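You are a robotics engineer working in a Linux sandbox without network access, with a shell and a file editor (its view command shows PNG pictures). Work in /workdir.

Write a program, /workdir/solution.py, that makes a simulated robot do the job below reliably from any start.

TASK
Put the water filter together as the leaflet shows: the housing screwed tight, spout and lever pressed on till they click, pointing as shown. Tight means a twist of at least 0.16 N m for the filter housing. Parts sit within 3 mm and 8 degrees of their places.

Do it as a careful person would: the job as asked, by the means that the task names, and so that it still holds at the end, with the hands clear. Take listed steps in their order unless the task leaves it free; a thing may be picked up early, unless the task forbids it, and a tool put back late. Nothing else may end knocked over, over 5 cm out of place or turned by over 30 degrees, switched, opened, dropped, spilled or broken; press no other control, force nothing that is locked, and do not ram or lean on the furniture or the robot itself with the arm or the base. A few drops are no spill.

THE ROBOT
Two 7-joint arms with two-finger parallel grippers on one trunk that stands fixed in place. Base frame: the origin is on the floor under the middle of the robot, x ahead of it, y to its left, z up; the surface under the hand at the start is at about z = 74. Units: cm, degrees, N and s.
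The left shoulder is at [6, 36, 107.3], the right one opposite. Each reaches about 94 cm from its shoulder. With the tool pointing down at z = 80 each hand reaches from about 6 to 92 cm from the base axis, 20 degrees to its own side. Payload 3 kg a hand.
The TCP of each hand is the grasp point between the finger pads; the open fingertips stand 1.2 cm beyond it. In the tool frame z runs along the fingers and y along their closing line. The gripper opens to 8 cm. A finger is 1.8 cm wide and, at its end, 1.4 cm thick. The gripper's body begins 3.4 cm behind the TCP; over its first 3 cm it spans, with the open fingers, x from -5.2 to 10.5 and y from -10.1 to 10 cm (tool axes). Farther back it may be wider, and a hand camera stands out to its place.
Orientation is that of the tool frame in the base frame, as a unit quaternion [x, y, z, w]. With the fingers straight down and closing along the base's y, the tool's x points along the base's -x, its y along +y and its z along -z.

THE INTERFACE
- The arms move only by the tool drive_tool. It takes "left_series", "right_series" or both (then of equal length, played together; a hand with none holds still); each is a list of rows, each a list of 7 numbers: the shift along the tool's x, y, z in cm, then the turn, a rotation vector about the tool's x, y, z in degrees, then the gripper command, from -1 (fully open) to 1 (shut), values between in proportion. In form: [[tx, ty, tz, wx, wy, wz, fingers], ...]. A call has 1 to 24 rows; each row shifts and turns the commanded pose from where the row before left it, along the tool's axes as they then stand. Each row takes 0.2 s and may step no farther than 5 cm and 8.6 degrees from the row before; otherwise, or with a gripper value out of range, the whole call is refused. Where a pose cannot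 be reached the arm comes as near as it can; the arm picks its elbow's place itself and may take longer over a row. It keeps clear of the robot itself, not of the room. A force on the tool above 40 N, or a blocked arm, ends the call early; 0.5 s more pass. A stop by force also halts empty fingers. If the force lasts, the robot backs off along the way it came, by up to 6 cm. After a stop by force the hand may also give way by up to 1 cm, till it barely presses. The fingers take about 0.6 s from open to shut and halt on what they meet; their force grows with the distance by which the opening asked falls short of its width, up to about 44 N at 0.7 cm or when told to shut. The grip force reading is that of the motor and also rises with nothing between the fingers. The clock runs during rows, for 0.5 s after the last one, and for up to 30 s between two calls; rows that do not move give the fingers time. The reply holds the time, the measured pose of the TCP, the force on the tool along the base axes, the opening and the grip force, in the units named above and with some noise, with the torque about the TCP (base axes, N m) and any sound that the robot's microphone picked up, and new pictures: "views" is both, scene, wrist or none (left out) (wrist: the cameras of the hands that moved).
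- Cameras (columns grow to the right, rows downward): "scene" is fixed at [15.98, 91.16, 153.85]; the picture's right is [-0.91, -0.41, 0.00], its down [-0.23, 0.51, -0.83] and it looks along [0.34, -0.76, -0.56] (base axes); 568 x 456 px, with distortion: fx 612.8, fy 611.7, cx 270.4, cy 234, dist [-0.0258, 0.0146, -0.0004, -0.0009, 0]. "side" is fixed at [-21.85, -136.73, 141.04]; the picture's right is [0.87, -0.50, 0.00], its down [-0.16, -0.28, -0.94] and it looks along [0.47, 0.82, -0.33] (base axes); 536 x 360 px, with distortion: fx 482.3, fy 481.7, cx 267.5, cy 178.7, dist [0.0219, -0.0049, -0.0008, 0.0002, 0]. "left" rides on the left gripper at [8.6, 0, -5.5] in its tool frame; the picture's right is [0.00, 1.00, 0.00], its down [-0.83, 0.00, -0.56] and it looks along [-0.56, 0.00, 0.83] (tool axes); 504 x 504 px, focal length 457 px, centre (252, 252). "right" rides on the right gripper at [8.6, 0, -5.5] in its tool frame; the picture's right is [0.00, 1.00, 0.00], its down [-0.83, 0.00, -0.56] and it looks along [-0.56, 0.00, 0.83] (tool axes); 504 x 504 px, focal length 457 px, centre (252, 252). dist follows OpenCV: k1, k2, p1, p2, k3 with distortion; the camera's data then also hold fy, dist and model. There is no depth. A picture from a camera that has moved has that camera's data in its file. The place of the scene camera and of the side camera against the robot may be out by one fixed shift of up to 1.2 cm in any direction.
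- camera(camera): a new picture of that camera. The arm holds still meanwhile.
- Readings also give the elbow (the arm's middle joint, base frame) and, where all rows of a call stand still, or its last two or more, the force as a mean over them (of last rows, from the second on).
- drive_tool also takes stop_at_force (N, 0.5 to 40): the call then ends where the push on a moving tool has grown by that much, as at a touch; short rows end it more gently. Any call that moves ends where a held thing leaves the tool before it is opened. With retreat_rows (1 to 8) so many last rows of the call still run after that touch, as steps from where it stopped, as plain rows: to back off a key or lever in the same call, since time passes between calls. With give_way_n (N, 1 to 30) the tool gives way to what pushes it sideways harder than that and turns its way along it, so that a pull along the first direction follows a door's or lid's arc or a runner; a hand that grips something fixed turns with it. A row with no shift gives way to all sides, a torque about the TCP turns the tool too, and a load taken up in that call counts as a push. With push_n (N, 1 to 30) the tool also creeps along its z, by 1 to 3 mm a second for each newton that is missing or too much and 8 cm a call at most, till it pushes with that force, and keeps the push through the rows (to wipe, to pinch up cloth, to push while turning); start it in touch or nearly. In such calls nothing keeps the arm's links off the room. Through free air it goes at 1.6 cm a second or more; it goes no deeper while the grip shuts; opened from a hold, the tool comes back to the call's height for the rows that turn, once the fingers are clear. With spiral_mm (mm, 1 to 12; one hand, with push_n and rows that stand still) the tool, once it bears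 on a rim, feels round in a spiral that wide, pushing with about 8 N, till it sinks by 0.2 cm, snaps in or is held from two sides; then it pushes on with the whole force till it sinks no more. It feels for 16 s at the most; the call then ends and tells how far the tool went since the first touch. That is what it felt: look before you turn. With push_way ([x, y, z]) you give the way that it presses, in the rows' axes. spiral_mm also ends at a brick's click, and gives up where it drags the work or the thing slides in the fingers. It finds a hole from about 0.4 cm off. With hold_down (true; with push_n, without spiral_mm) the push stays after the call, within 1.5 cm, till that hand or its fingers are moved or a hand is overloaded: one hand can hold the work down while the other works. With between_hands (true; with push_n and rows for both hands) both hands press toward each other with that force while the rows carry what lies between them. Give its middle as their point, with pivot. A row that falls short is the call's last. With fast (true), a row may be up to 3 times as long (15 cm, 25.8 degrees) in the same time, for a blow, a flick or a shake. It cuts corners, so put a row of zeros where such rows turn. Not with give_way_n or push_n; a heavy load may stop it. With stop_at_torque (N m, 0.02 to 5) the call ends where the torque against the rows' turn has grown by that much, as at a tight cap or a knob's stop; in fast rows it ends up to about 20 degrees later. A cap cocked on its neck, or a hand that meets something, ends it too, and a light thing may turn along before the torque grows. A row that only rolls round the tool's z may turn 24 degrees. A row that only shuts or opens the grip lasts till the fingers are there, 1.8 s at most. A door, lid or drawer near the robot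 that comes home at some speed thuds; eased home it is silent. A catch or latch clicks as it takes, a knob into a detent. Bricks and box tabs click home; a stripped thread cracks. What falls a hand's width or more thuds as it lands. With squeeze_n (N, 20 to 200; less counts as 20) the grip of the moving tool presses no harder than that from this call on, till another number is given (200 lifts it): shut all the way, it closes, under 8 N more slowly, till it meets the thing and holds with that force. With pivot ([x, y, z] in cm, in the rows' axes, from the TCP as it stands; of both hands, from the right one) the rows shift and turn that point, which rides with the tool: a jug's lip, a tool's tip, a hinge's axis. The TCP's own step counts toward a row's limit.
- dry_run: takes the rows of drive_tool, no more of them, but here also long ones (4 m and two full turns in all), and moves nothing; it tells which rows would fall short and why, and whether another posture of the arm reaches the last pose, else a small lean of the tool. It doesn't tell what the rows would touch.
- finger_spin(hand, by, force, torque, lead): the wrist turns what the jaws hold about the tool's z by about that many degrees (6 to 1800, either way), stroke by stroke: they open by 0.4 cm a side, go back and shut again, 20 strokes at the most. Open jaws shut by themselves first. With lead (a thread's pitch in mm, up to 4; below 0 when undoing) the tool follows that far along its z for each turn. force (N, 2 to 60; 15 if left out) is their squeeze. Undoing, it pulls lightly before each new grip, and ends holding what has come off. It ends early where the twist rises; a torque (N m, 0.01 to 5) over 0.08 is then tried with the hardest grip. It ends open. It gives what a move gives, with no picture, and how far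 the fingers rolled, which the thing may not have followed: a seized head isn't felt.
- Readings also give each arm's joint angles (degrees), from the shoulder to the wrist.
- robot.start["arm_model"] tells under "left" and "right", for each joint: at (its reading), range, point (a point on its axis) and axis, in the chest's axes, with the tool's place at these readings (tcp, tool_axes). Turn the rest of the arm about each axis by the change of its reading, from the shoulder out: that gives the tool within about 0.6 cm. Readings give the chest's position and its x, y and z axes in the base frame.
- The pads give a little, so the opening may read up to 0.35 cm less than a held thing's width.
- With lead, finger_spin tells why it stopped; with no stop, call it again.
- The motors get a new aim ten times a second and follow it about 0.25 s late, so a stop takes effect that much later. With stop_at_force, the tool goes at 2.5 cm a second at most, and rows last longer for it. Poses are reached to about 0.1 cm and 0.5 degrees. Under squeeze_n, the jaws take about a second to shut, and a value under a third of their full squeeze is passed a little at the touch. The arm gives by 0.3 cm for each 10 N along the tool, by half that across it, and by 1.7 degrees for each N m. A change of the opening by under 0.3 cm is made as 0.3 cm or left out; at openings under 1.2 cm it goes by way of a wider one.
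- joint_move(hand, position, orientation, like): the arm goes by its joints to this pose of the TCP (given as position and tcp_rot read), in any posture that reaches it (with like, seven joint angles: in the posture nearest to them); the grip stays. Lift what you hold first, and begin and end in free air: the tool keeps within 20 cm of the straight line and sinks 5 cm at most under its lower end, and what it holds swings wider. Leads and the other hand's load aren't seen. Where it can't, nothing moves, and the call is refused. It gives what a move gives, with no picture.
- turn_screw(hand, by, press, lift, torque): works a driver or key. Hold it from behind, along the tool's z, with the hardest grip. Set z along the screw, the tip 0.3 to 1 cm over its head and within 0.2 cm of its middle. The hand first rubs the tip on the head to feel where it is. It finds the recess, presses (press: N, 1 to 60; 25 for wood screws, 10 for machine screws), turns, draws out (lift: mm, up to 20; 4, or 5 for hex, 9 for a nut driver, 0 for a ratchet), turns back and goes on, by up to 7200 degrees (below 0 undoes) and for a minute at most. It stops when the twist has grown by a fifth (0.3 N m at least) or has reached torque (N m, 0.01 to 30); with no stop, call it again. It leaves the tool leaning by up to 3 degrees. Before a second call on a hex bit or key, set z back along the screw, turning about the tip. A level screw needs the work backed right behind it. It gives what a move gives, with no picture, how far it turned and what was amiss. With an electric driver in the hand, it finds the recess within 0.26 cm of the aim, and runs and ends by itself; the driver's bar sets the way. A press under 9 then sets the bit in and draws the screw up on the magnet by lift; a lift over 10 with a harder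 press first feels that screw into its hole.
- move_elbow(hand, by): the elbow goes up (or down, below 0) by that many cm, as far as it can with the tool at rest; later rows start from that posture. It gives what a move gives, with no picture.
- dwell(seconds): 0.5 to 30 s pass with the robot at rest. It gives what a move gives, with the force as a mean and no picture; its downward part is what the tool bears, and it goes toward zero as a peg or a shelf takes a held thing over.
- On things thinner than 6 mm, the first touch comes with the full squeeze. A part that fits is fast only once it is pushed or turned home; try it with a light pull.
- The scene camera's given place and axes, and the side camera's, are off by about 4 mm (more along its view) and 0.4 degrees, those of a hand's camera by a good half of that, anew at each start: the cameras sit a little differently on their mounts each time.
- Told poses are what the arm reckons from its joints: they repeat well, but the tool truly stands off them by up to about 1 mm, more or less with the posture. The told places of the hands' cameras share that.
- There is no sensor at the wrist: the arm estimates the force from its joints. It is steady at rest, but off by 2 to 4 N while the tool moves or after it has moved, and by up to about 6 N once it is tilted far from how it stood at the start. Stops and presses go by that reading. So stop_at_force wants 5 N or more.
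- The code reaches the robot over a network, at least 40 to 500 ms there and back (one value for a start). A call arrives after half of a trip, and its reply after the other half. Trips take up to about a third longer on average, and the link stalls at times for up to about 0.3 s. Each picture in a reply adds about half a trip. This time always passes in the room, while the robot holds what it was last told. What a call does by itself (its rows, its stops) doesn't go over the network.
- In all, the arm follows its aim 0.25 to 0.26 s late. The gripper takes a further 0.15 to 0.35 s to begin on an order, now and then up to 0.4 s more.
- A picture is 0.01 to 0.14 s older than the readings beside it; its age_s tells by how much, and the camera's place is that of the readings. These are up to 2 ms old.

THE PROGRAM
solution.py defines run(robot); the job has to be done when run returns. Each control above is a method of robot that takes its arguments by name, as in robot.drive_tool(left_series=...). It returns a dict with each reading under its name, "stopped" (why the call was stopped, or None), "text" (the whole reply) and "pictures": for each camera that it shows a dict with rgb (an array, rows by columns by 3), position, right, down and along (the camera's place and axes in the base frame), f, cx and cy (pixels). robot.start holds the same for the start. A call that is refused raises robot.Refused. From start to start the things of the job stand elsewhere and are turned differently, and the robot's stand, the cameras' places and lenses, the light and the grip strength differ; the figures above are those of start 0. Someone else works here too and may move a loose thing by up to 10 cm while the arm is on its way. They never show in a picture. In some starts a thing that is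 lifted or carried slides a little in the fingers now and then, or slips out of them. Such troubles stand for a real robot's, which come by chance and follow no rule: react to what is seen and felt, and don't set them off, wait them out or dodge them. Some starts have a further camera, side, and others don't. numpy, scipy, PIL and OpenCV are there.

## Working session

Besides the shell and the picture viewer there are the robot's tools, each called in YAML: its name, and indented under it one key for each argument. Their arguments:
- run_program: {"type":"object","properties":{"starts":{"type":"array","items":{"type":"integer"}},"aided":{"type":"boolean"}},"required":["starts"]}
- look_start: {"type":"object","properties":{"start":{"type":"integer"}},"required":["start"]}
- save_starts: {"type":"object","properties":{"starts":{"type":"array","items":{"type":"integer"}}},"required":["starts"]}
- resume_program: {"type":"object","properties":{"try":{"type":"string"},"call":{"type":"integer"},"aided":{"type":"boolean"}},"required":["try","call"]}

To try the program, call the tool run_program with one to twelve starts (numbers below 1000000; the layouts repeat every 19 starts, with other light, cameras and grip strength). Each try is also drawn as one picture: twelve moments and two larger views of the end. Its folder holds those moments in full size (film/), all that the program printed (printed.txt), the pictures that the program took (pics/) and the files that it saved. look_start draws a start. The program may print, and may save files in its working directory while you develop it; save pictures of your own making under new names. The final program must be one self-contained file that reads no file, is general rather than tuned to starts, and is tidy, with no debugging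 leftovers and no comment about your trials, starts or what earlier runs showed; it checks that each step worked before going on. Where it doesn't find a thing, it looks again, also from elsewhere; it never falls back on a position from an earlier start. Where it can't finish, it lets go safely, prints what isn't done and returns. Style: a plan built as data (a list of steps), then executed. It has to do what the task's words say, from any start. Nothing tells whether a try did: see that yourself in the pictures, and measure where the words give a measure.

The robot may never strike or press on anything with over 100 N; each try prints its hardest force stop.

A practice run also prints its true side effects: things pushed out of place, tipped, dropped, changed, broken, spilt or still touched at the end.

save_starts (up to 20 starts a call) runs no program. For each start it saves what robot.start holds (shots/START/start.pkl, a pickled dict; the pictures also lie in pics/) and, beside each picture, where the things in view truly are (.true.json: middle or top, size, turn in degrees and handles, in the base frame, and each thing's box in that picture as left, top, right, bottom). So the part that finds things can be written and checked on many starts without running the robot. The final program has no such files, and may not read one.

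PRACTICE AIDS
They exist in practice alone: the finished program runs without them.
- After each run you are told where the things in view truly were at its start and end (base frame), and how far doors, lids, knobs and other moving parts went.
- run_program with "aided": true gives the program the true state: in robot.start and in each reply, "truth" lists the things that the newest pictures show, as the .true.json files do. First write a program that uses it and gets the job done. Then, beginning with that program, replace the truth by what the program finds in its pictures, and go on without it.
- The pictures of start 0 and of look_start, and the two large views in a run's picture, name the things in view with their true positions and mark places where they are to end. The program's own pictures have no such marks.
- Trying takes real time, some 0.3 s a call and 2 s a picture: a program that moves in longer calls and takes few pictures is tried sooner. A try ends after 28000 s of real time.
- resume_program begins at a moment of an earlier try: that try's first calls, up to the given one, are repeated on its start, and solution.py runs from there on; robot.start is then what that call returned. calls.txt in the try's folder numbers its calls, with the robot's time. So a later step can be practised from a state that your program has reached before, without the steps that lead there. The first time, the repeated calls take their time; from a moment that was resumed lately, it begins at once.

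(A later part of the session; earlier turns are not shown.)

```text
truly, parts that move: teal mailer right inner wall turns from 90 (shut) to 0 (open) degrees: 0 at the start, 0 to 0 on the way, 0 at the end; teal mailer right wall top turns from 90 (shut) to 0 (open) degrees: 0 at the start, 0 to 0 on the way, 0 at the end; teal mailer right outer wall turns from 90 (shut) to 0 (open) degrees: -0 at the start, -0 to -0 on the way, -0 at the end; teal mailer right back ear turns from 90 (shut) to 0 (open) degrees: 0 at the start, 0 to 0 on the way, 0 at the end; teal mailer back wall turns from 90 (shut) to 0 (open) degrees: -0 at the start, -0 to -0 on the way, -0 at the end
jm t=1.8 l p[ 40.94  33.04 116.58] e[-0.03  0.04 -0.06] w7.99 g0.1 F[-0.9 -1.2  0.3] T[ 0.24 -0.19  0.02] 
[70.55] [ -4.43 -28.45   7.05 130.56   3.69  91.91   1.03] [ -3.8 -28.6   6.4 130.8   3.7  91.6   1.1]
jm t=4.0 r p[ 40.98 -33.06 116.61] e[ 0.01 -0.06 -0.03] w7.99 g0.1 F[-1.5  1.2  1.5] T[-0.18 -0.03 -0.09] 
[70.55] [ -4.39 -28.45   7.05 130.57   3.7   91.91   1.06] [ -3.9 -28.5   6.6 130.7   3.5  91.7   1.2]
jm t=6.2 l p[ 40.93   5.95 116.66] e[-0.04 -0.05  0.02] w7.99 g0.1 F[-2.2  0.7  0.4] T[-0.08 -0.41 -0.01] 
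[83.02] [ 28.75 -10.95   7.46 115.02   9.7   87.47  34.52] [ 27.7 -11.    8.4 115.1  10.   87.5  34.4]
jm t=8.2 l p[ 58.19  16.04 115.98] e[0.03 0.04 0.03] w7.99 g0.1 F[-2.4 -0.9  1. ] T[ 0.17 -0.31  0.11] 
[54.52] [11.37 12.88  8.15 86.52  4.92 99.77 19.65] [12.1 13.   7.3 86.3  5.1 99.9 19.7]
jm t=11.4 l p[ 37.97  52.04 107.97] e[-0.03  0.04 -0.03] w7.99 g0.1 F[-1.7 -0.5  0.5] T[ 0.21 -0.16  0.04] 
[47.15] [-33.95 -34.91   6.71 150.42   4.26  64.35 -30.28] [-34.6 -35.1   7.2 150.6   4.8  64.2 -30.8]
jm t=13.2 r p[ 41.01  -5.91 116.55] e[ 0.04  0.09 -0.09] w7.99 g0.1 F[-1.5  0.2 -0.8] T[-0.21 -0.06  0.14] 
[83.01] [ 28.78 -10.94   7.46 115.01   9.71  87.47  34.55] [ 27.8 -10.9   8.6 115.    9.6  87.3  34.5]
jm t=15.4 r p[ 58.18 -16.08 115.98] e[ 0.02 -0.08  0.03] w7.99 g0.2 F[-3.5  1.1  0.2] T[-0.12 -0.27 -0.03] 
[54.51] [11.4  12.89  8.15 86.51  4.93 99.78 19.67] [12.  12.9  7.4 86.4  5.1 99.9 19.4]

start 41: the program ran to its end; ended at 14 s after 13 calls; force stops 0; side effects: none; picture: runs/017_start41/film.png
truly, at the start (base frame, cm): water filter base middle [53.5, 11.3, 76.9], turned 80.0 degrees; rubber seal middle [35.9, -11.3, 74.6], turned 140.0 degrees; carbon cartridge middle [39.0, 16.3, 77.6], turned 84.0 degrees; pleated sleeve middle [48.5, 26.6, 78.2], turned -161.0 degrees; cartridge stopper middle [37.3, 1.6, 75.3], turned -55.0 degrees; filter housing middle [55.6, -12.8, 77.6], turned -127.0 degrees; filter spout middle [43.3, -11.4, 81.1], turned -86.0 degrees; filter lever middle [40.9, 33.9, 74.9], turned 42.0 degrees; upper tier middle [57.5, -30.0, 75.6], turned -180.0 degrees; sesame brittle packet middle [48.5, 51.8, 75.3], turned -2.0 degrees; spout stand middle [43.0, -6.7, 75.3], turned -86.0 degrees; divider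 middle [41.5, -32.9, 77.0], turned -180.0 degrees; inner lid middle [57.5, -39.5, 74.9], turned -180.0 degrees; divider middle [41.5, -37.1, 77.0], turned -180.0 degrees; divider rack middle [41.5, -35.0, 75.1], turned -90.0 degrees; teal mailer right inner wall middle [43.5, 61.8, 74.1], turned to 0.0 degrees (shut 90.0, open 0.0)
truly, at the end (base frame, cm): water filter base middle [53.5, 11.3, 76.9], turned 80.0 degrees; rubber seal middle [35.9, -11.3, 74.6], turned 140.0 degrees; carbon cartridge middle [39.0, 16.3, 77.6], turned 84.0 degrees; pleated sleeve middle [48.5, 26.6, 78.2], turned -161.0 degrees; cartridge stopper middle [37.3, 1.6, 75.3], turned -55.0 degrees; filter housing middle [55.6, -12.8, 77.6], turned -127.0 degrees; filter spout middle [43.3, -11.4, 81.1], turned -86.0 degrees; filter lever middle [40.9, 33.9, 74.9], turned 42.0 degrees; sesame brittle packet middle [48.5, 51.8, 75.3], turned -2.0 degrees; teal mailer right inner wall middle [43.5, 61.8, 74.1], turned to 0.0 degrees (shut 90.0, open 0.0); teal mailer right wall top middle [43.5, 64.8, 74.1], turned to 0.0 degrees (shut 90.0, open 0.0); teal mailer right front ear middle [35.6, 68.4, 74.1], turned to -0.0 degrees (shut 90.0, open 0.0); teal mailer right outer wall middle [43.5, 67.7, 74.1], turned to -0.0 degrees (shut 90.0, open 0.0); teal mailer right back ear middle [51.4, 68.4, 74.1], turned to 0.0 degrees (shut 90.0, open 0.0); upper tier middle [57.5, -30.0, 75.6], turned -180.0 degrees; teal mailer front wall middle [35.5, 79.0, 74.1], turned to 0.0 degrees (shut 90.0, open 0.0)
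truly, parts that move: teal mailer right inner wall turns from 90 (shut) to 0 (open) degrees: 0 at the start, 0 to 0 on the way, 0 at the end; teal mailer right wall top turns from 90 (shut) to 0 (open) degrees: 0 at the start, 0 to 0 on the way, 0 at the end; teal mailer right front ear turns from 90 (shut) to 0 (open) degrees: -0 at the start, -0 to -0 on the way, -0 at the end; teal mailer right outer wall turns from 90 (shut) to 0 (open) degrees: -0 at the start, -0 to -0 on the way, -0 at the end; teal mailer right back ear turns from 90 (shut) to 0 (open) degrees: 0 at the start, 0 to 0 on the way, 0 at the end; teal mailer front wall turns from 90 (shut) to 0 (open) degrees: 0 at the start, 0 to 0 on the way, 0 at the end
jm t=1.8 l p[ 40.9   33.01 116.66] e[-0.07  0.01  0.02] w7.99 g0.0 F[0.  0.1 1.6] T[ 0.01 -0.02 -0.01] 
[70.58] [ -4.4  -28.42   7.05 130.53   3.7   91.92   1.06] [ -4.4 -28.6   7.1 130.7   3.7  91.8   1.2]
jm t=3.7 r p[ 40.95 -33.05 116.64] e[-0.02 -0.05  0.  ] w7.99 g0.1 F[ 2.1 -0.4 -1.2] T[ 0.2   0.25 -0.02] 
[70.61] [ -4.41 -28.39   7.05 130.5    3.69  91.93   1.05] [ -4.5 -28.5   7.1 130.6   3.6  91.9   1. ]
jm t=5.6 l p[ 40.94   5.96 116.61] e[-0.03 -0.04 -0.03] w7.99 g0.0 F[0.6 0.7 0.6] T[-0.2   0.04  0.02] 
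[82.97] [ 28.76 -10.91   7.46 114.97   9.7   87.49  34.53] [ 28.4 -11.1   8.  115.2   9.5  87.3  34.6]
jm t=7.6 l p[ 58.16  16.01 115.9 ] e[ 0.    0.01 -0.05] w7.99 g0.1 F[-1.3  0.   1.1] T[ 0.01 -0.08 -0.13] 
[54.44] [11.39 12.93  8.15 86.44  4.93 99.81 19.67] [ 12.3  13.    7.1  86.4   5.  100.   19.6]
jm t=10.4 l p[ 37.99  52.07 108.  ] e[-0.01  0.07  0.  ] w7.99 g0.0 F[ 0.1 -0.4  1. ] T[0.1  0.09 0.  ] 
[47.18] [-33.91 -34.9    6.72 150.41   4.26  64.37 -30.24] [-35.2 -34.8   7.7 150.3   5.1  64.6 -31.1]
jm t=12.2 r p[ 40.92  -5.89 116.63] e[-0.05  0.11 -0.01] w7.99 g0.2 F[ 0.3 -2.5 -0.3] T[ 0.3   0.12 -0.09] 
[82.95] [ 28.75 -10.9    7.46 114.95   9.69  87.5   34.52] [ 28.  -10.9   8.4 114.9   9.4  87.5  34.6]
jm t=14.1 r p[ 58.19 -16.01 115.89] e[ 0.03 -0.01 -0.06] w7.99 g0.1 F[ 1.4 -1.7  0.1] T[ 0.23  0.1  -0.1 ] 
[54.4] [11.38 12.96  8.15 86.4   4.92 99.83 19.66] [ 11.7  13.    7.8  86.3   4.9 100.   19.5]

start 42: the program ran to its end; ended at 18 s after 13 calls; force stops 0; side effects: none; picture: runs/017_start42/film.png
truly, at the start (base frame, cm): water filter base middle [66.1, 0.2, 76.9], turned 83.0 degrees; rubber seal middle [54.9, 9.0, 74.6], turned 79.0 degrees; carbon cartridge middle [49.5, 15.0, 77.6], turned 80.0 degrees; pleated sleeve middle [79.4, 17.3, 78.2], turned -88.0 degrees; cartridge stopper middle [44.3, -18.5, 75.3], turned -99.0 degrees; filter housing middle [72.2, -20.0, 77.6], turned -78.0 degrees; filter spout middle [57.7, -22.8, 81.1], turned -76.0 degrees; filter lever middle [54.8, 18.6, 74.9], turned -14.0 degrees; spout stand middle [56.5, -18.3, 75.3], turned -76.0 degrees; divider middle [51.5, -47.9, 77.0], turned -180.0 degrees; divider middle [51.5, -52.1, 77.0], turned -180.0 degrees; divider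 rack middle [51.5, -50.0, 75.1], turned -90.0 degrees; upper tier middle [67.5, -45.0, 75.6], turned -180.0 degrees; sesame brittle packet middle [58.5, 36.8, 75.3], turned -2.0 degrees; inner lid middle [67.5, -54.5, 74.9], turned -180.0 degrees; teal mailer right inner wall middle [53.5, 46.9, 74.1], turned to 0.0 degrees (shut 90.0, open 0.0)
truly, at the end (base frame, cm): water filter base middle [66.1, 0.2, 76.9], turned 83.0 degrees; rubber seal middle [54.9, 9.0, 74.6], turned 79.0 degrees; carbon cartridge middle [49.5, 15.0, 77.6], turned 80.0 degrees; pleated sleeve middle [79.4, 17.3, 78.2], turned -88.0 degrees; cartridge stopper middle [44.3, -18.5, 75.3], turned -99.0 degrees; filter housing middle [72.2, -20.0, 77.6], turned -78.0 degrees; filter spout middle [57.7, -22.8, 81.1], turned -76.0 degrees; filter lever middle [54.8, 18.6, 74.9], turned -14.0 degrees; teal mailer right front ear middle [45.6, 53.4, 74.1], turned to -0.0 degrees (shut 90.0, open 0.0); teal mailer right outer wall middle [53.5, 52.8, 74.1], turned to -0.0 degrees (shut 90.0, open 0.0); teal mailer right wall top middle [53.5, 49.8, 74.1], turned to 0.0 degrees (shut 90.0, open 0.0); teal mailer right inner wall middle [53.5, 46.9, 74.1], turned to 0.0 degrees (shut 90.0, open 0.0); teal mailer middle [53.5, 64.0, 74.1], turned -90.0 degrees; teal mailer right back ear middle [61.4, 53.4, 74.1], turned to 0.0 degrees (shut 90.0, open 0.0); spout stand middle [56.5, -18.3, 75.3], turned -76.0 degrees; sesame brittle packet middle [58.5, 36.8, 75.3], turned -2.0 degrees
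truly, parts that move: teal mailer right inner wall turns from 90 (shut) to 0 (open) degrees: 0 at the start, 0 to 0 on the way, 0 at the end; teal mailer right front ear turns from 90 (shut) to 0 (open) degrees: -0 at the start, -0 to -0 on the way, -0 at the end; teal mailer right outer wall turns from 90 (shut) to 0 (open) degrees: -0 at the start, -0 to -0 on the way, -0 at the end; teal mailer right wall top turns from 90 (shut) to 0 (open) degrees: 0 at the start, 0 to 0 on the way, 0 at the end; teal mailer right back ear turns from 90 (shut) to 0 (open) degrees: 0 at the start, 0 to 0 on the way, 0 at the end; teal mailer back wall turns from 90 (shut) to 0 (open) degrees: -0 at the start, -0 to -0 on the way, -0 at the end
jm t=1.5 l p[ 41.    33.03 116.62] e[ 0.03  0.03 -0.02] w8.0 g0.0 F[-0.3  0.2  0.2] T[ 0.22 -0.06 -0.02] 
[70.6] [ -4.37 -28.4    7.05 130.54   3.69  91.91   1.07] [ -4.4 -28.4   7.  130.5   3.7  91.9   0.9]
jm t=3.9 r p[ 40.98 -33.03 116.64] e[ 0.01 -0.03  0.  ] w8.0 g0.1 F[-1.1  0.7  0.4] T[ 0.04 -0.1  -0.1 ] 
[70.54] [ -4.44 -28.46   7.05 130.59   3.69  91.9    1.03] [ -4.  -28.3   6.7 130.5   3.6  92.    1.2]
jm t=6.8 l p[ 40.96   6.06 116.62] e[-0.01  0.06 -0.02] w8.0 g0.1 F[-0.1 -0.5 -0.6] T[ 0.25 -0.12 -0.07] 
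[82.97] [ 28.79 -10.9    7.46 114.97   9.69  87.48  34.53] [ 27.9 -11.1   8.2 115.2   9.8  87.3  34.5]
jm t=9.6 l p[ 58.13  16.   115.96] e[-0.03  0.    0.01] w8.0 g0.1 F[-1.1 -0.6  0.4] T[ 0.31 -0.15 -0.13] 
[54.43] [11.42 12.94  8.15 86.43  4.91 99.81 19.67] [11.7 13.   7.9 86.4  4.9 99.9 19.6]
jm t=13.3 l p[ 38.    52.   108.06] e[0.   0.   0.06] w8.0 g0.0 F[ 0.6 -1.2  0.6] T[ 0.18  0.07 -0.23] 
[47.15] [-33.87 -34.88   6.72 150.42   4.25  64.34 -30.23] [-34.8 -34.8   7.4 150.2   4.8  64.7 -30.7]
jm t=15.3 r p[ 40.96  -5.96 116.64] e[-0.01  0.04  0.  ] w8.0 g0.1 F[-1.9  0.   1.9] T[ 0.18 -0.17  0.  ] 
[83.05] [ 28.74 -10.97   7.46 115.05   9.7   87.46  34.52] [ 28.  -10.9   8.2 114.9   9.8  87.6  34.5]
jm t=17.4 r p[ 58.16 -16.07 115.96] e[ 0.   -0.07  0.01] w8.0 g0.1 F[-1.   2.   1.8] T[-0.1  -0.33 -0.12] 
[54.56] [11.36 12.86  8.15 86.56  4.93 99.75 19.65] [11.7 12.9  7.7 86.5  5.  99.8 19.6]

start 43: the program ran to its end; ended at 16 s after 13 calls; force stops 0; side effects: none; picture: runs/017_start43/film.png
truly, at the start (base frame, cm): water filter base middle [55.6, -5.0, 76.9], turned -76.0 degrees; rubber seal middle [61.2, 21.6, 74.6], turned -30.0 degrees; carbon cartridge middle [66.8, 28.8, 77.6], turned 51.0 degrees; pleated sleeve middle [33.7, 27.1, 78.2], turned 13.0 degrees; cartridge stopper middle [55.3, -20.6, 75.3], turned -56.0 degrees; filter housing middle [37.8, 7.3, 77.6], turned -90.0 degrees; filter spout middle [38.6, -23.5, 81.1], turned -81.0 degrees; filter lever middle [53.0, 13.5, 74.9], turned -172.0 degrees; divider middle [41.5, -42.9, 77.0], turned -180.0 degrees; upper tier middle [57.5, -40.0, 75.6], turned -180.0 degrees; divider rack middle [41.5, -45.0, 75.1], turned -90.0 degrees; spout stand middle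 [37.8, -18.8, 75.3], turned -81.0 degrees; inner lid middle [57.5, -49.5, 74.9], turned -180.0 degrees; leaflet middle [76.8, -9.3, 87.3], turned -95.0 degrees; sesame brittle packet middle [48.5, 41.8, 75.3], turned -2.0 degrees
truly, at the end (base frame, cm): water filter base middle [55.6, -5.0, 76.9], turned -76.0 degrees; rubber seal middle [61.2, 21.6, 74.6], turned -30.0 degrees; carbon cartridge middle [66.8, 28.8, 77.6], turned 51.0 degrees; pleated sleeve middle [33.7, 27.1, 78.2], turned 13.0 degrees; cartridge stopper middle [55.3, -20.6, 75.3], turned -56.0 degrees; filter housing middle [37.8, 7.3, 77.6], turned -90.0 degrees; filter spout middle [38.6, -23.5, 81.1], turned -81.0 degrees; filter lever middle [53.0, 13.5, 74.9], turned -172.0 degrees; teal mailer right inner wall middle [43.5, 51.9, 74.1], turned to 0.0 degrees (shut 90.0, open 0.0); teal mailer right wall top middle [43.5, 54.8, 74.1], turned to 0.0 degrees (shut 90.0, open 0.0); teal mailer right front ear middle [35.6, 58.4, 74.1], turned to -0.0 degrees (shut 90.0, open 0.0); teal mailer right outer wall middle [43.5, 57.8, 74.1], turned to -0.0 degrees (shut 90.0, open 0.0); sesame brittle packet middle [48.5, 41.8, 75.3], turned -2.0 degrees; teal mailer right back ear middle [51.4, 58.4, 74.1], turned to 0.0 degrees (shut 90.0, open 0.0); teal mailer front wall middle [35.5, 69.0, 74.1], turned to 0.0 degrees (shut 90.0, open 0.0); teal mailer middle [43.5, 69.0, 74.1], turned -90.0 degrees
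truly, parts that move: teal mailer right inner wall turns from 90 (shut) to 0 (open) degrees: 0 at the start, 0 to 0 on the way, 0 at the end; teal mailer right wall top turns from 90 (shut) to 0 (open) degrees: 0 at the start, 0 to 0 on the way, 0 at the end; teal mailer right front ear turns from 90 (shut) to 0 (open) degrees: -0 at the start, -0 to -0 on the way, -0 at the end; teal mailer right outer wall turns from 90 (shut) to 0 (open) degrees: -0 at the start, -0 to -0 on the way, -0 at the end; teal mailer right back ear turns from 90 (shut) to 0 (open) degrees: 0 at the start, 0 to 0 on the way, 0 at the end; teal mailer front wall turns from 90 (shut) to 0 (open) degrees: 0 at the start, 0 to 0 on the way, 0 at the end
jm t=1.6 l p[ 40.93  33.01 116.63] e[-0.04  0.01 -0.01] w8.0 g0.0 F[-0.4 -0.6 -1.4] T[-0.05  0.   -0.07] 
[70.64] [ -4.37 -28.36   7.06 130.5    3.69  91.91   1.07] [ -3.8 -28.7   6.4 130.8   3.7  91.6   0.9]
jm t=3.2 r p[ 40.95 -33.05 116.68] e[-0.02 -0.05  0.04] w8.0 g0.1 F[ 1.2  0.2 -1. ] T[ 0.09  0.17 -0.05] 
[70.58] [ -4.45 -28.42   7.05 130.54   3.68  91.91   1.03] [ -4.3 -28.5   6.9 130.5   3.6  92.    1.1]
jm t=5.8 l p[ 40.97   6.08 116.65] e[0.   0.08 0.01] w8.0 g0.2 F[-0.8 -1.   0.4] T[-0.02 -0.23 -0.07] 
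[82.93] [ 28.77 -10.86   7.46 114.93   9.69  87.49  34.52] [ 27.4 -11.2   8.6 115.2   9.9  87.3  34.3]
jm t=8.2 l p[ 58.12  15.98 115.93] e[-0.04 -0.02 -0.02] w8.0 g0.1 F[ 0.8  0.6 -1.1] T[-0.15 -0.01  0.01] 
[54.39] [11.41 12.98  8.15 86.39  4.91 99.81 19.67] [11.9 12.9  7.6 86.5  5.1 99.9 19.6]
jm t=11.1 l p[ 37.97  51.97 108.03] e[-0.03 -0.03  0.03] w8.0 g0.1 F[-0.3  0.3 -0.5] T[-0.15 -0.06  0.1 ] 
[47.23] [-33.86 -34.85   6.72 150.39   4.25  64.35 -30.21] [-34.7 -34.9   7.4 150.3   4.6  64.7 -30.5]
jm t=13.5 r p[ 41.03  -6.09 116.61] e[ 0.06 -0.09 -0.03] w8.0 g0.0 F[ 0.6 -1.1 -3.3] T[0.15 0.01 0.12] 
[83.] [ 28.72 -10.93   7.46 115.     9.69  87.48  34.51] [ 27.8 -11.    8.1 115.1   9.9  87.4  34.1]
jm t=16.1 r p[ 58.12 -15.98 115.97] e[-0.04  0.02  0.02] w8.0 g0.0 F[ 0.2  1.4 -1. ] T[-0.14  0.08  0.13] 
[54.47] [11.35 12.91  8.15 86.47  4.91 99.79 19.65] [11.3 12.6  8.2 86.8  4.9 99.5 19.6]

start 44: the program ran to its end; ended at 17 s after 13 calls; force stops 0; side effects: none; picture: runs/017_start44/film.png
truly, at the start (base frame, cm): water filter base middle [67.5, -3.3, 76.9], turned -130.0 degrees; rubber seal middle [43.4, 10.4, 74.6], turned -156.0 degrees; carbon cartridge middle [61.1, 21.6, 77.6], turned 40.0 degrees; pleated sleeve middle [49.1, -1.5, 78.2], turned -163.0 degrees; cartridge stopper middle [44.5, -10.7, 75.3], turned -49.0 degrees; filter housing middle [71.3, -22.5, 77.6], turned 109.0 degrees; filter spout middle [56.8, -27.2, 81.1], turned -91.0 degrees; filter lever middle [49.7, 13.2, 74.9], turned 127.0 degrees; spout stand middle [56.8, -22.6, 75.3], turned -91.0 degrees; divider middle [51.5, -42.9, 77.0], turned -180.0 degrees; divider middle [51.5, -47.1, 77.0], turned -180.0 degrees; upper tier middle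 [67.5, -40.0, 75.6], turned -180.0 degrees; divider rack middle [51.5, -45.0, 75.1], turned -90.0 degrees; sesame brittle packet middle [58.5, 41.8, 75.3], turned -2.0 degrees; inner lid middle [67.5, -49.5, 74.9], turned -180.0 degrees; leaflet middle [92.3, 2.7, 87.3], turned -92.0 degrees
truly, at the end (base frame, cm): water filter base middle [67.5, -3.3, 76.9], turned -130.0 degrees; rubber seal middle [43.4, 10.4, 74.6], turned -156.0 degrees; carbon cartridge middle [61.1, 21.6, 77.6], turned 40.0 degrees; pleated sleeve middle [49.1, -1.5, 78.2], turned -163.0 degrees; cartridge stopper middle [44.5, -10.7, 75.3], turned -49.0 degrees; filter housing middle [71.3, -22.5, 77.6], turned 109.0 degrees; filter spout middle [56.8, -27.2, 81.1], turned -91.0 degrees; filter lever middle [49.7, 13.2, 74.9], turned 127.0 degrees; teal mailer right front ear middle [45.6, 58.4, 74.1], turned to -0.0 degrees (shut 90.0, open 0.0); teal mailer right inner wall middle [53.5, 51.9, 74.1], turned to 0.0 degrees (shut 90.0, open 0.0); teal mailer right wall top middle [53.5, 54.8, 74.1], turned to 0.0 degrees (shut 90.0, open 0.0); teal mailer right outer wall middle [53.5, 57.8, 74.1], turned to -0.0 degrees (shut 90.0, open 0.0); teal mailer front wall middle [45.5, 69.0, 74.1], turned to 0.0 degrees (shut 90.0, open 0.0); sesame brittle packet middle [58.5, 41.8, 75.3], turned -2.0 degrees; teal mailer middle [53.5, 69.0, 74.1], turned -90.0 degrees; teal mailer right back ear middle [61.4, 58.4, 74.1], turned to 0.0 degrees (shut 90.0, open 0.0)
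truly, parts that move: teal mailer right front ear turns from 90 (shut) to 0 (open) degrees: -0 at the start, -0 to -0 on the way, -0 at the end; teal mailer right inner wall turns from 90 (shut) to 0 (open) degrees: 0 at the start, 0 to 0 on the way, 0 at the end; teal mailer right wall top turns from 90 (shut) to 0 (open) degrees: 0 at the start, 0 to 0 on the way, 0 at the end; teal mailer right outer wall turns from 90 (shut) to 0 (open) degrees: -0 at the start, -0 to -0 on the way, -0 at the end; teal mailer front wall turns from 90 (shut) to 0 (open) degrees: 0 at the start, 0 to 0 on the way, 0 at the end; teal mailer right back ear turns from 90 (shut) to 0 (open) degrees: 0 at the start, 0 to 0 on the way, 0 at the end
jm t=1.7 l p[ 40.93  33.   116.61] e[-0.04  0.   -0.03] w8.01 g0.0 F[ 1.5 -1.3 -3.2] T[0.21 0.28 0.07] 
[70.61] [ -4.4  -28.39   7.05 130.51   3.69  91.92   1.05] [ -4.3 -28.7   6.9 130.8   3.7  91.6   1.3]
jm t=3.8 r p[ 40.98 -32.98 116.62] e[ 0.01  0.02 -0.02] w8.01 g0.3 F[ 0.9 -0.5  1.3] T[0.03 0.15 0.01] 
[70.57] [ -4.44 -28.43   7.05 130.54   3.7   91.93   1.05] [ -4.3 -28.6   7.  130.7   3.6  91.6   0.9]
jm t=6.8 l p[ 41.01   6.09 116.65] e[0.04 0.09 0.01] w8.01 g0.1 F[-0.6 -1.1 -0.1] T[0.01 0.16 0.11] 
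[82.95] [ 28.76 -10.9    7.46 114.95   9.69  87.5   34.52] [ 27.3 -11.2   8.6 115.3  10.   87.3  34.3]
jm t=9.0 l p[ 58.23  16.13 115.96] e[0.07 0.13 0.01] w8.01 g0.1 F[-0.7 -2.2 -1.4] T[ 0.06  0.03 -0.01] 
[54.41] [11.4  12.95  8.15 86.41  4.91 99.82 19.66] [ 11.7  13.1   7.7  86.2   4.8 100.1  19.4]
jm t=12.9 l p[ 38.07  51.98 108.01] e[ 0.07 -0.02  0.01] w8.01 g0.1 F[-1.2 -1.1 -2.4] T[0.05 0.1  0.32] 
[47.22] [-33.91 -34.87   6.72 150.39   4.26  64.36 -30.24] [-32.2 -34.6   5.2 150.3   3.3  64.4 -29.3]
jm t=14.8 r p[ 40.93  -5.87 116.6 ] e[-0.04  0.13 -0.04] w8.01 g0.1 F[ 0.8 -1.1  1.3] T[ 0.09  0.06 -0.08] 
[82.99] [ 28.73 -10.93   7.46 114.99   9.71  87.49  34.53] [ 27.8 -11.    8.6 115.    9.7  87.3  34.7]
jm t=17.0 r p[ 58.2  -16.   115.92] e[ 0.04  0.   -0.03] w8.01 g0.0 F[-0.8  0.2  0.5] T[-0.09 -0.21 -0.04] 
[54.46] [11.35 12.91  8.15 86.46  4.93 99.8  19.67] [ 11.8  13.1   7.7  86.2   4.9 100.1  19.6]

start 45: the program ran to its end; ended at 16 s after 13 calls; force stops 0; side effects: none; picture: runs/017_start45/film.png
truly, at the start (base frame, cm): water filter base middle [48.0, -8.4, 76.9], turned 13.0 degrees; rubber seal middle [65.1, -9.3, 74.6], turned 36.0 degrees; carbon cartridge middle [71.5, 17.1, 77.6], turned 100.0 degrees; pleated sleeve middle [47.2, 7.1, 78.2], turned -90.0 degrees; cartridge stopper middle [31.5, -9.6, 75.3], turned 31.0 degrees; filter housing middle [59.2, -28.7, 77.6], turned 44.0 degrees; filter spout middle [45.8, -37.6, 81.1], turned -66.0 degrees; filter lever middle [63.4, 0.9, 74.9], turned -161.0 degrees; spout stand middle [43.8, -33.3, 75.3], turned -66.0 degrees; divider middle [41.5, -52.9, 77.0], turned -180.0 degrees; upper tier middle [57.5, -50.0, 75.6], turned -180.0 degrees; divider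 middle [41.5, -57.1, 77.0], turned -180.0 degrees; divider rack middle [41.5, -55.0, 75.1], turned -90.0 degrees; sesame brittle packet middle [48.5, 31.8, 75.3], turned -2.0 degrees; inner lid middle [57.5, -59.5, 74.9], turned -180.0 degrees; leaflet middle [80.8, -7.4, 87.3], turned -90.0 degrees
truly, at the end (base frame, cm): water filter base middle [48.0, -8.4, 76.9], turned 13.0 degrees; rubber seal middle [65.1, -9.3, 74.6], turned 36.0 degrees; carbon cartridge middle [71.5, 17.1, 77.6], turned 100.0 degrees; pleated sleeve middle [47.2, 7.1, 78.2], turned -90.0 degrees; cartridge stopper middle [31.5, -9.6, 75.3], turned 31.0 degrees; filter housing middle [59.2, -28.7, 77.6], turned 44.0 degrees; filter spout middle [45.8, -37.6, 81.1], turned -66.0 degrees; filter lever middle [63.4, 0.9, 74.9], turned -161.0 degrees; teal mailer right front ear middle [35.6, 48.4, 74.1], turned to -0.0 degrees (shut 90.0, open 0.0); teal mailer right outer wall middle [43.5, 47.8, 74.1], turned to -0.0 degrees (shut 90.0, open 0.0); teal mailer front wall middle [35.5, 59.0, 74.1], turned to 0.0 degrees (shut 90.0, open 0.0); teal mailer middle [43.5, 59.0, 74.1], turned -90.0 degrees; teal mailer right inner wall middle [43.5, 41.9, 74.1], turned to 0.0 degrees (shut 90.0, open 0.0); teal mailer right back ear middle [51.4, 48.4, 74.1], turned to 0.0 degrees (shut 90.0, open 0.0); teal mailer back wall middle [51.5, 59.0, 74.1], turned to -0.0 degrees (shut 90.0, open 0.0); teal mailer left front ear middle [35.6, 69.6, 74.1], turned to -0.0 degrees (shut 90.0, open 0.0)
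truly, parts that move: teal mailer right inner wall turns from 90 (shut) to 0 (open) degrees: 0 at the start, 0 to 0 on the way, 0 at the end; teal mailer right wall top turns from 90 (shut) to 0 (open) degrees: 0 at the start, 0 to 0 on the way, 0 at the end; teal mailer right outer wall turns from 90 (shut) to 0 (open) degrees: -0 at the start, -0 to -0 on the way, -0 at the end; teal mailer right front ear turns from 90 (shut) to 0 (open) degrees: -0 at the start, -0 to -0 on the way, -0 at the end; teal mailer front wall turns from 90 (shut) to 0 (open) degrees: 0 at the start, 0 to 0 on the way, 0 at the end; teal mailer right back ear turns from 90 (shut) to 0 (open) degrees: 0 at the start, 0 to 0 on the way, 0 at the end; teal mailer back wall turns from 90 (shut) to 0 (open) degrees: -0 at the start, -0 to -0 on the way, -0 at the end; teal mailer left front ear turns from 90 (shut) to 0 (open) degrees: -0 at the start, -0 to -0 on the way, -0 at the end
jm t=1.6 l p[ 40.94  33.01 116.58] e[-0.03  0.01 -0.06] w8.0 g0.0 F[-1.3  0.2  1.3] T[-0.07 -0.39 -0.1 ] 
[70.57] [ -4.4  -28.43   7.05 130.53   3.69  91.94   1.03] [ -4.6 -28.6   7.2 130.8   3.9  91.7   0.9]
jm t=3.9 r p[ 40.93 -32.99 116.57] e[-0.04  0.01 -0.07] w8.0 g0.2 F[-1.2  0.2 -1.6] T[ 0.08 -0.2   0.16] 
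[70.53] [ -4.41 -28.47   7.05 130.56   3.7   91.94   1.06] [ -4.  -28.7   6.8 130.9   3.5  91.5   1.1]
jm t=6.4 l p[ 40.96   5.94 116.61] e[-0.01 -0.06 -0.03] w8.0 g0.0 F[-1.1  0.7  0.9] T[-0.23 -0.29 -0.06] 
[82.98] [ 28.77 -10.93   7.46 114.98   9.7   87.51  34.52] [ 28.  -10.9   8.2 115.    9.9  87.4  34.5]
jm t=8.5 l p[ 58.15  16.03 115.94] e[-0.01  0.03 -0.01] w8.0 g0.0 F[-1.8  0.   1.7] T[-0.19 -0.52  0.02] 
[54.46] [11.4  12.91  8.15 86.46  4.92 99.81 19.65] [11.4 12.8  7.9 86.7  5.2 99.6 19.5]
jm t=11.6 l p[ 37.91  52.03 108.  ] e[-0.09  0.03  0.  ] w8.0 g0.1 F[-0.9  1.   1.6] T[-0.08 -0.44  0.05] 
[47.2] [-33.92 -34.9    6.72 150.4    4.26  64.39 -30.27] [-34.9 -35.1   7.5 150.5   4.8  64.4 -30.9]
jm t=13.4 r p[ 40.94  -5.96 116.66] e[-0.03  0.04  0.02] w8.0 g0.1 F[ 0.1  0.2 -0.5] T[-0.13 -0.05  0.08] 
[83.] [ 28.76 -10.96   7.46 115.     9.71  87.5   34.55] [ 27.9 -11.1   8.4 115.1   9.6  87.2  34.8]
jm t=15.7 r p[ 58.16 -16.01 115.92] e[ 0.   -0.01 -0.03] w8.0 g0.0 F[-1.5 -0.5 -1.1] T[-0.12 -0.09  0.12] 
[54.5] [11.37 12.87  8.15 86.5   4.93 99.8  19.67] [12.2 12.9  7.1 86.5  5.3 99.8 19.5]

start 46: the program ran to its end; ended at 19 s after 13 calls; force stops 0; side effects: none; picture: runs/017_start46/film.png
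truly, at the start (base frame, cm): water filter base middle [50.4, 17.1, 76.9], turned -176.0 degrees; rubber seal middle [56.1, 31.0, 74.6], turned -94.0 degrees; carbon cartridge middle [45.7, 36.7, 77.6], turned -34.0 degrees; pleated sleeve middle [57.6, 2.1, 78.2], turned -82.0 degrees; cartridge stopper middle [35.8, -8.1, 75.3], turned -52.0 degrees; filter housing middle [57.9, -16.6, 77.6], turned 160.0 degrees; filter spout middle [49.1, -5.5, 81.1], turned -73.0 degrees; filter lever middle [32.1, 15.6, 74.9], turned 2.0 degrees; spout stand middle [47.8, -1.0, 75.3], turned -74.0 degrees; sesame brittle packet middle [48.5, 51.8, 75.3], turned -2.0 degrees; leaflet middle [81.8, 8.8, 87.3], turned -86.0 degrees; upper tier middle [57.5, -30.0, 75.6], turned -180.0 degrees; divider middle [41.5, -32.9, 77.0], turned -180.0 degrees; teal mailer right inner wall middle [43.5, 61.8, 74.1], turned to 0.0 degrees (shut 90.0, open 0.0); divider rack middle [41.5, -35.0, 75.1], turned -90.0 degrees; divider middle [41.5, -37.1, 77.0], turned -180.0 degrees
truly, at the end (base frame, cm): water filter base middle [50.4, 17.1, 76.9], turned -176.0 degrees; rubber seal middle [56.1, 31.0, 74.6], turned -94.0 degrees; carbon cartridge middle [45.7, 36.7, 77.6], turned -34.0 degrees; pleated sleeve middle [57.6, 2.1, 78.2], turned -82.0 degrees; cartridge stopper middle [35.8, -8.1, 75.3], turned -52.0 degrees; filter housing middle [57.9, -16.6, 77.6], turned 160.0 degrees; filter spout middle [49.1, -5.5, 81.1], turned -73.0 degrees; filter lever middle [32.1, 15.6, 74.9], turned 2.0 degrees; sesame brittle packet middle [48.5, 51.8, 75.3], turned -2.0 degrees; teal mailer right inner wall middle [43.5, 61.8, 74.1], turned to 0.0 degrees (shut 90.0, open 0.0); teal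 mailer right wall top middle [43.5, 64.8, 74.1], turned to 0.0 degrees (shut 90.0, open 0.0); teal mailer right front ear middle [35.6, 68.4, 74.1], turned to -0.0 degrees (shut 90.0, open 0.0); teal mailer right outer wall middle [43.5, 67.7, 74.1], turned to -0.0 degrees (shut 90.0, open 0.0); teal mailer right back ear middle [51.4, 68.4, 74.1], turned to 0.0 degrees (shut 90.0, open 0.0); upper tier middle [57.5, -30.0, 75.6], turned -180.0 degrees; teal mailer front wall middle [35.5, 79.0, 74.1], turned to 0.0 degrees (shut 90.0, open 0.0)
truly, parts that move: teal mailer right inner wall turns from 90 (shut) to 0 (open) degrees: 0 at the start, 0 to 0 on the way, 0 at the end; teal mailer right front ear turns from 90 (shut) to 0 (open) degrees: -0 at the start, -0 to -0 on the way, -0 at the end; teal mailer right outer wall turns from 90 (shut) to 0 (open) degrees: -0 at the start, -0 to -0 on the way, -0 at the end; teal mailer front wall turns from 90 (shut) to 0 (open) degrees: 0 at the start, 0 to 0 on the way, 0 at the end; teal mailer right wall top turns from 90 (shut) to 0 (open) degrees: 0 at the start, 0 to 0 on the way, 0 at the end; teal mailer right back ear turns from 90 (shut) to 0 (open) degrees: 0 at the start, 0 to 0 on the way, 0 at the end
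jm t=1.9 l p[ 40.94  33.03 116.64] e[-0.03  0.03  0.  ] w8.0 g0.1 F[ 0.9 -1.6 -0.9] T[ 0.18  0.09 -0.03] 
[70.56] [ -4.4  -28.44   7.05 130.58   3.7   91.91   1.05] [ -4.1 -28.6   6.8 130.7   3.6  91.8   1.3]
jm t=4.9 r p[ 40.96 -33.   116.7 ] e[-0.01  0.    0.06] w8.0 g0.1 F[ 0.2  2.2 -0.4] T[-0.12  0.   -0.11] 
[70.57] [ -4.41 -28.43   7.05 130.56   3.69  91.92   1.05] [ -4.3 -28.5   6.9 130.6   3.7  91.8   1.2]
jm t=7.6 l p[ 40.95   6.   116.6 ] e[-0.02  0.   -0.04] w8.0 g0.0 F[ 4.3 -0.9  0.7] T[0.11 0.35 0.01] 
[83.02] [ 28.77 -10.94   7.46 115.02   9.71  87.47  34.53] [ 28.  -10.9   8.2 115.    9.8  87.6  34.4]
jm t=10.1 l p[ 58.16  16.04 115.99] e[0.   0.04 0.04] w8.0 g0.1 F[ 1.4 -2.7  0.8] T[ 0.26 -0.02 -0.16] 
[54.52] [11.39 12.89  8.15 86.52  4.93 99.78 19.66] [12.  12.8  7.4 86.5  5.2 99.8 19.5]
jm t=13.6 l p[ 38.    52.02 108.04] e[0.   0.02 0.04] w8.0 g0.0 F[ 1.1 -2.7 -0.5] T[0.29 0.1  0.04] 
[47.12] [-33.93 -34.9    6.71 150.44   4.26  64.35 -30.26] [-34.9 -35.    7.5 150.4   4.9  64.4 -31. ]
jm t=15.9 r p[ 40.87  -5.98 116.63] e[-0.1   0.02 -0.01] w8.0 g0.0 F[ 0.   0.1 -0.3] T[ 0.18 -0.11 -0.09] 
[83.01] [ 28.76 -10.93   7.46 115.01   9.7   87.48  34.53] [ 27.6 -11.2   8.6 115.3   9.9  87.2  34.4]
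jm t=18.4 r p[ 58.14 -16.05 115.95] e[-0.02 -0.05  0.  ] w8.0 g0.1 F[-1.1  0.7 -0.4] T[-0.04 -0.09 -0.06] 
[54.49] [11.38 12.91  8.15 86.49  4.92 99.79 19.66] [ 12.2  13.    7.1  86.3   5.3 100.1  19.3]

start 47: the program ran to its end; ended at 17 s after 13 calls; force stops 0; side effects: none; picture: runs/017_start47/film.png
truly, at the start (base frame, cm): water filter base middle [53.9, 7.4, 76.9], turned 10.0 degrees; rubber seal middle [44.1, 21.6, 74.6], turned 122.0 degrees; carbon cartridge middle [33.8, 6.9, 77.6], turned -56.0 degrees; pleated sleeve middle [37.2, 31.5, 78.2], turned 124.0 degrees; cartridge stopper middle [51.6, -21.0, 75.3], turned 65.0 degrees; filter housing middle [46.7, -9.9, 77.6], turned 84.0 degrees; filter spout middle [33.3, -14.6, 81.1], turned -104.0 degrees; filter lever middle [30.3, 16.6, 74.9], turned 174.0 degrees; leaflet middle [77.6, 11.5, 87.3], turned -92.0 degrees; upper tier middle [52.5, -35.0, 75.6], turned -180.0 degrees; inner lid middle [52.5, -44.5, 74.9], turned -180.0 degrees; divider middle [36.5, -37.9, 77.0], turned -180.0 degrees; divider middle [36.5, -42.1, 77.0], turned -180.0 degrees; leaflet middle [75.4, -60.0, 87.3], turned -90.0 degrees; sesame brittle packet middle [43.5, 46.8, 75.3], turned -2.0 degrees; divider rack middle [36.5, -40.0, 75.1], turned -90.0 degrees
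truly, at the end (base frame, cm): water filter base middle [53.9, 7.4, 76.9], turned 10.0 degrees; rubber seal middle [44.1, 21.6, 74.6], turned 122.0 degrees; carbon cartridge middle [33.8, 6.9, 77.6], turned -56.0 degrees; pleated sleeve middle [37.2, 31.5, 78.2], turned 124.0 degrees; cartridge stopper middle [51.6, -21.0, 75.3], turned 65.0 degrees; filter housing middle [46.7, -9.9, 77.6], turned 84.0 degrees; filter spout middle [33.3, -14.6, 81.1], turned -104.0 degrees; filter lever middle [30.3, 16.6, 74.9], turned 174.0 degrees; sesame brittle packet middle [43.5, 46.8, 75.3], turned -2.0 degrees; teal mailer right inner wall middle [38.5, 56.8, 74.1], turned to 0.0 degrees (shut 90.0, open 0.0); teal mailer right wall top middle [38.5, 59.8, 74.1], turned to 0.0 degrees (shut 90.0, open 0.0); teal mailer right outer wall middle [38.5, 62.8, 74.1], turned to -0.0 degrees (shut 90.0, open 0.0); teal mailer right front ear middle [30.6, 63.4, 74.1], turned to -0.0 degrees (shut 90.0, open 0.0); teal mailer right back ear middle [46.4, 63.4, 74.1], turned to 0.0 degrees (shut 90.0, open 0.0); teal mailer right lid wing middle [54.5, 64.7, 74.1], turned to 0.0 degrees (shut 90.0, open 0.0); teal mailer middle [38.5, 74.0, 74.1], turned -90.0 degrees
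truly, parts that move: teal mailer right inner wall turns from 90 (shut) to 0 (open) degrees: 0 at the start, 0 to 0 on the way, 0 at the end; teal mailer right wall top turns from 90 (shut) to 0 (open) degrees: 0 at the start, 0 to 0 on the way, 0 at the end; teal mailer right outer wall turns from 90 (shut) to 0 (open) degrees: -0 at the start, -0 to -0 on the way, -0 at the end; teal mailer right front ear turns from 90 (shut) to 0 (open) degrees: -0 at the start, -0 to -0 on the way, -0 at the end; teal mailer right back ear turns from 90 (shut) to 0 (open) degrees: 0 at the start, 0 to 0 on the way, 0 at the end; teal mailer right lid wing turns from 90 (shut) to 0 (open) degrees: 0 at the start, 0 to 0 on the way, 0 at the end
jm t=1.9 l p[ 40.93  33.04 116.68] e[-0.04  0.04  0.04] w8.0 g0.0 F[ 0.6 -0.7  0.3] T[ 0.08  0.03 -0.03] 
[70.61] [ -4.35 -28.39   7.05 130.52   3.7   91.92   1.09] [ -4.1 -28.7   6.7 130.8   3.6  91.6   0.8]
jm t=3.7 r p[ 40.91 -32.99 116.58] e[-0.06  0.01 -0.06] w8.0 g0.1 F[ 0.3 -0.9 -0.9] T[ 0.18 -0.1   0.1 ] 
[70.55] [ -4.46 -28.45   7.05 130.55   3.68  91.93   1.01] [ -4.3 -28.8   7.  130.9   3.8  91.5   1.1]
jm t=6.4 l p[ 41.02   6.11 116.7 ] e[0.05 0.11 0.06] w8.0 g0.0 F[-0.8  0.5 -0.4] T[-0.19  0.06  0.12] 
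[82.93] [ 28.79 -10.87   7.46 114.93   9.69  87.49  34.54] [ 27.4 -11.1   8.6 115.1   9.8  87.4  34.2]
jm t=8.2 l p[ 58.22  16.14 115.96] e[0.06 0.14 0.01] w8.0 g0.1 F[ 0.1 -0.4  0.7] T[ 0.07  0.15 -0.07] 
[54.4] [11.43 12.97  8.15 86.4   4.92 99.81 19.69] [11.8 12.8  7.6 86.6  4.9 99.7 19.4]
jm t=11.8 l p[ 38.07  52.   107.96] e[ 0.07  0.   -0.04] w8.0 g0.0 F[0.1 0.1 0.2] T[-0.12  0.04 -0.1 ] 
[47.18] [-33.86 -34.91   6.72 150.41   4.26  64.37 -30.2 ] [-32.4 -34.6   5.4 150.4   3.5  64.3 -29.8]
jm t=14.3 r p[ 40.97  -6.05 116.67] e[ 0.   -0.05  0.03] w8.0 g0.0 F[-0.1 -1.5 -0.5] T[ 0.21 -0.04 -0.13] 
[83.03] [ 28.72 -10.97   7.46 115.03   9.7   87.49  34.5 ] [ 27.9 -11.1   8.2 115.2   9.6  87.3  34.3]
jm t=16.9 r p[ 58.19 -15.96 115.93] e[ 0.03  0.04 -0.02] w8.0 g0.0 F[0.  0.1 0. ] T[ 0.1  -0.16  0.07] 
[54.52] [11.34 12.87  8.15 86.52  4.92 99.78 19.64] [12.2 13.   7.3 86.4  4.9 99.8 19.5]

start 48: the program ran to its end; ended at 15 s after 13 calls; force stops 0; side effects: none; picture: runs/017_start48/film.png
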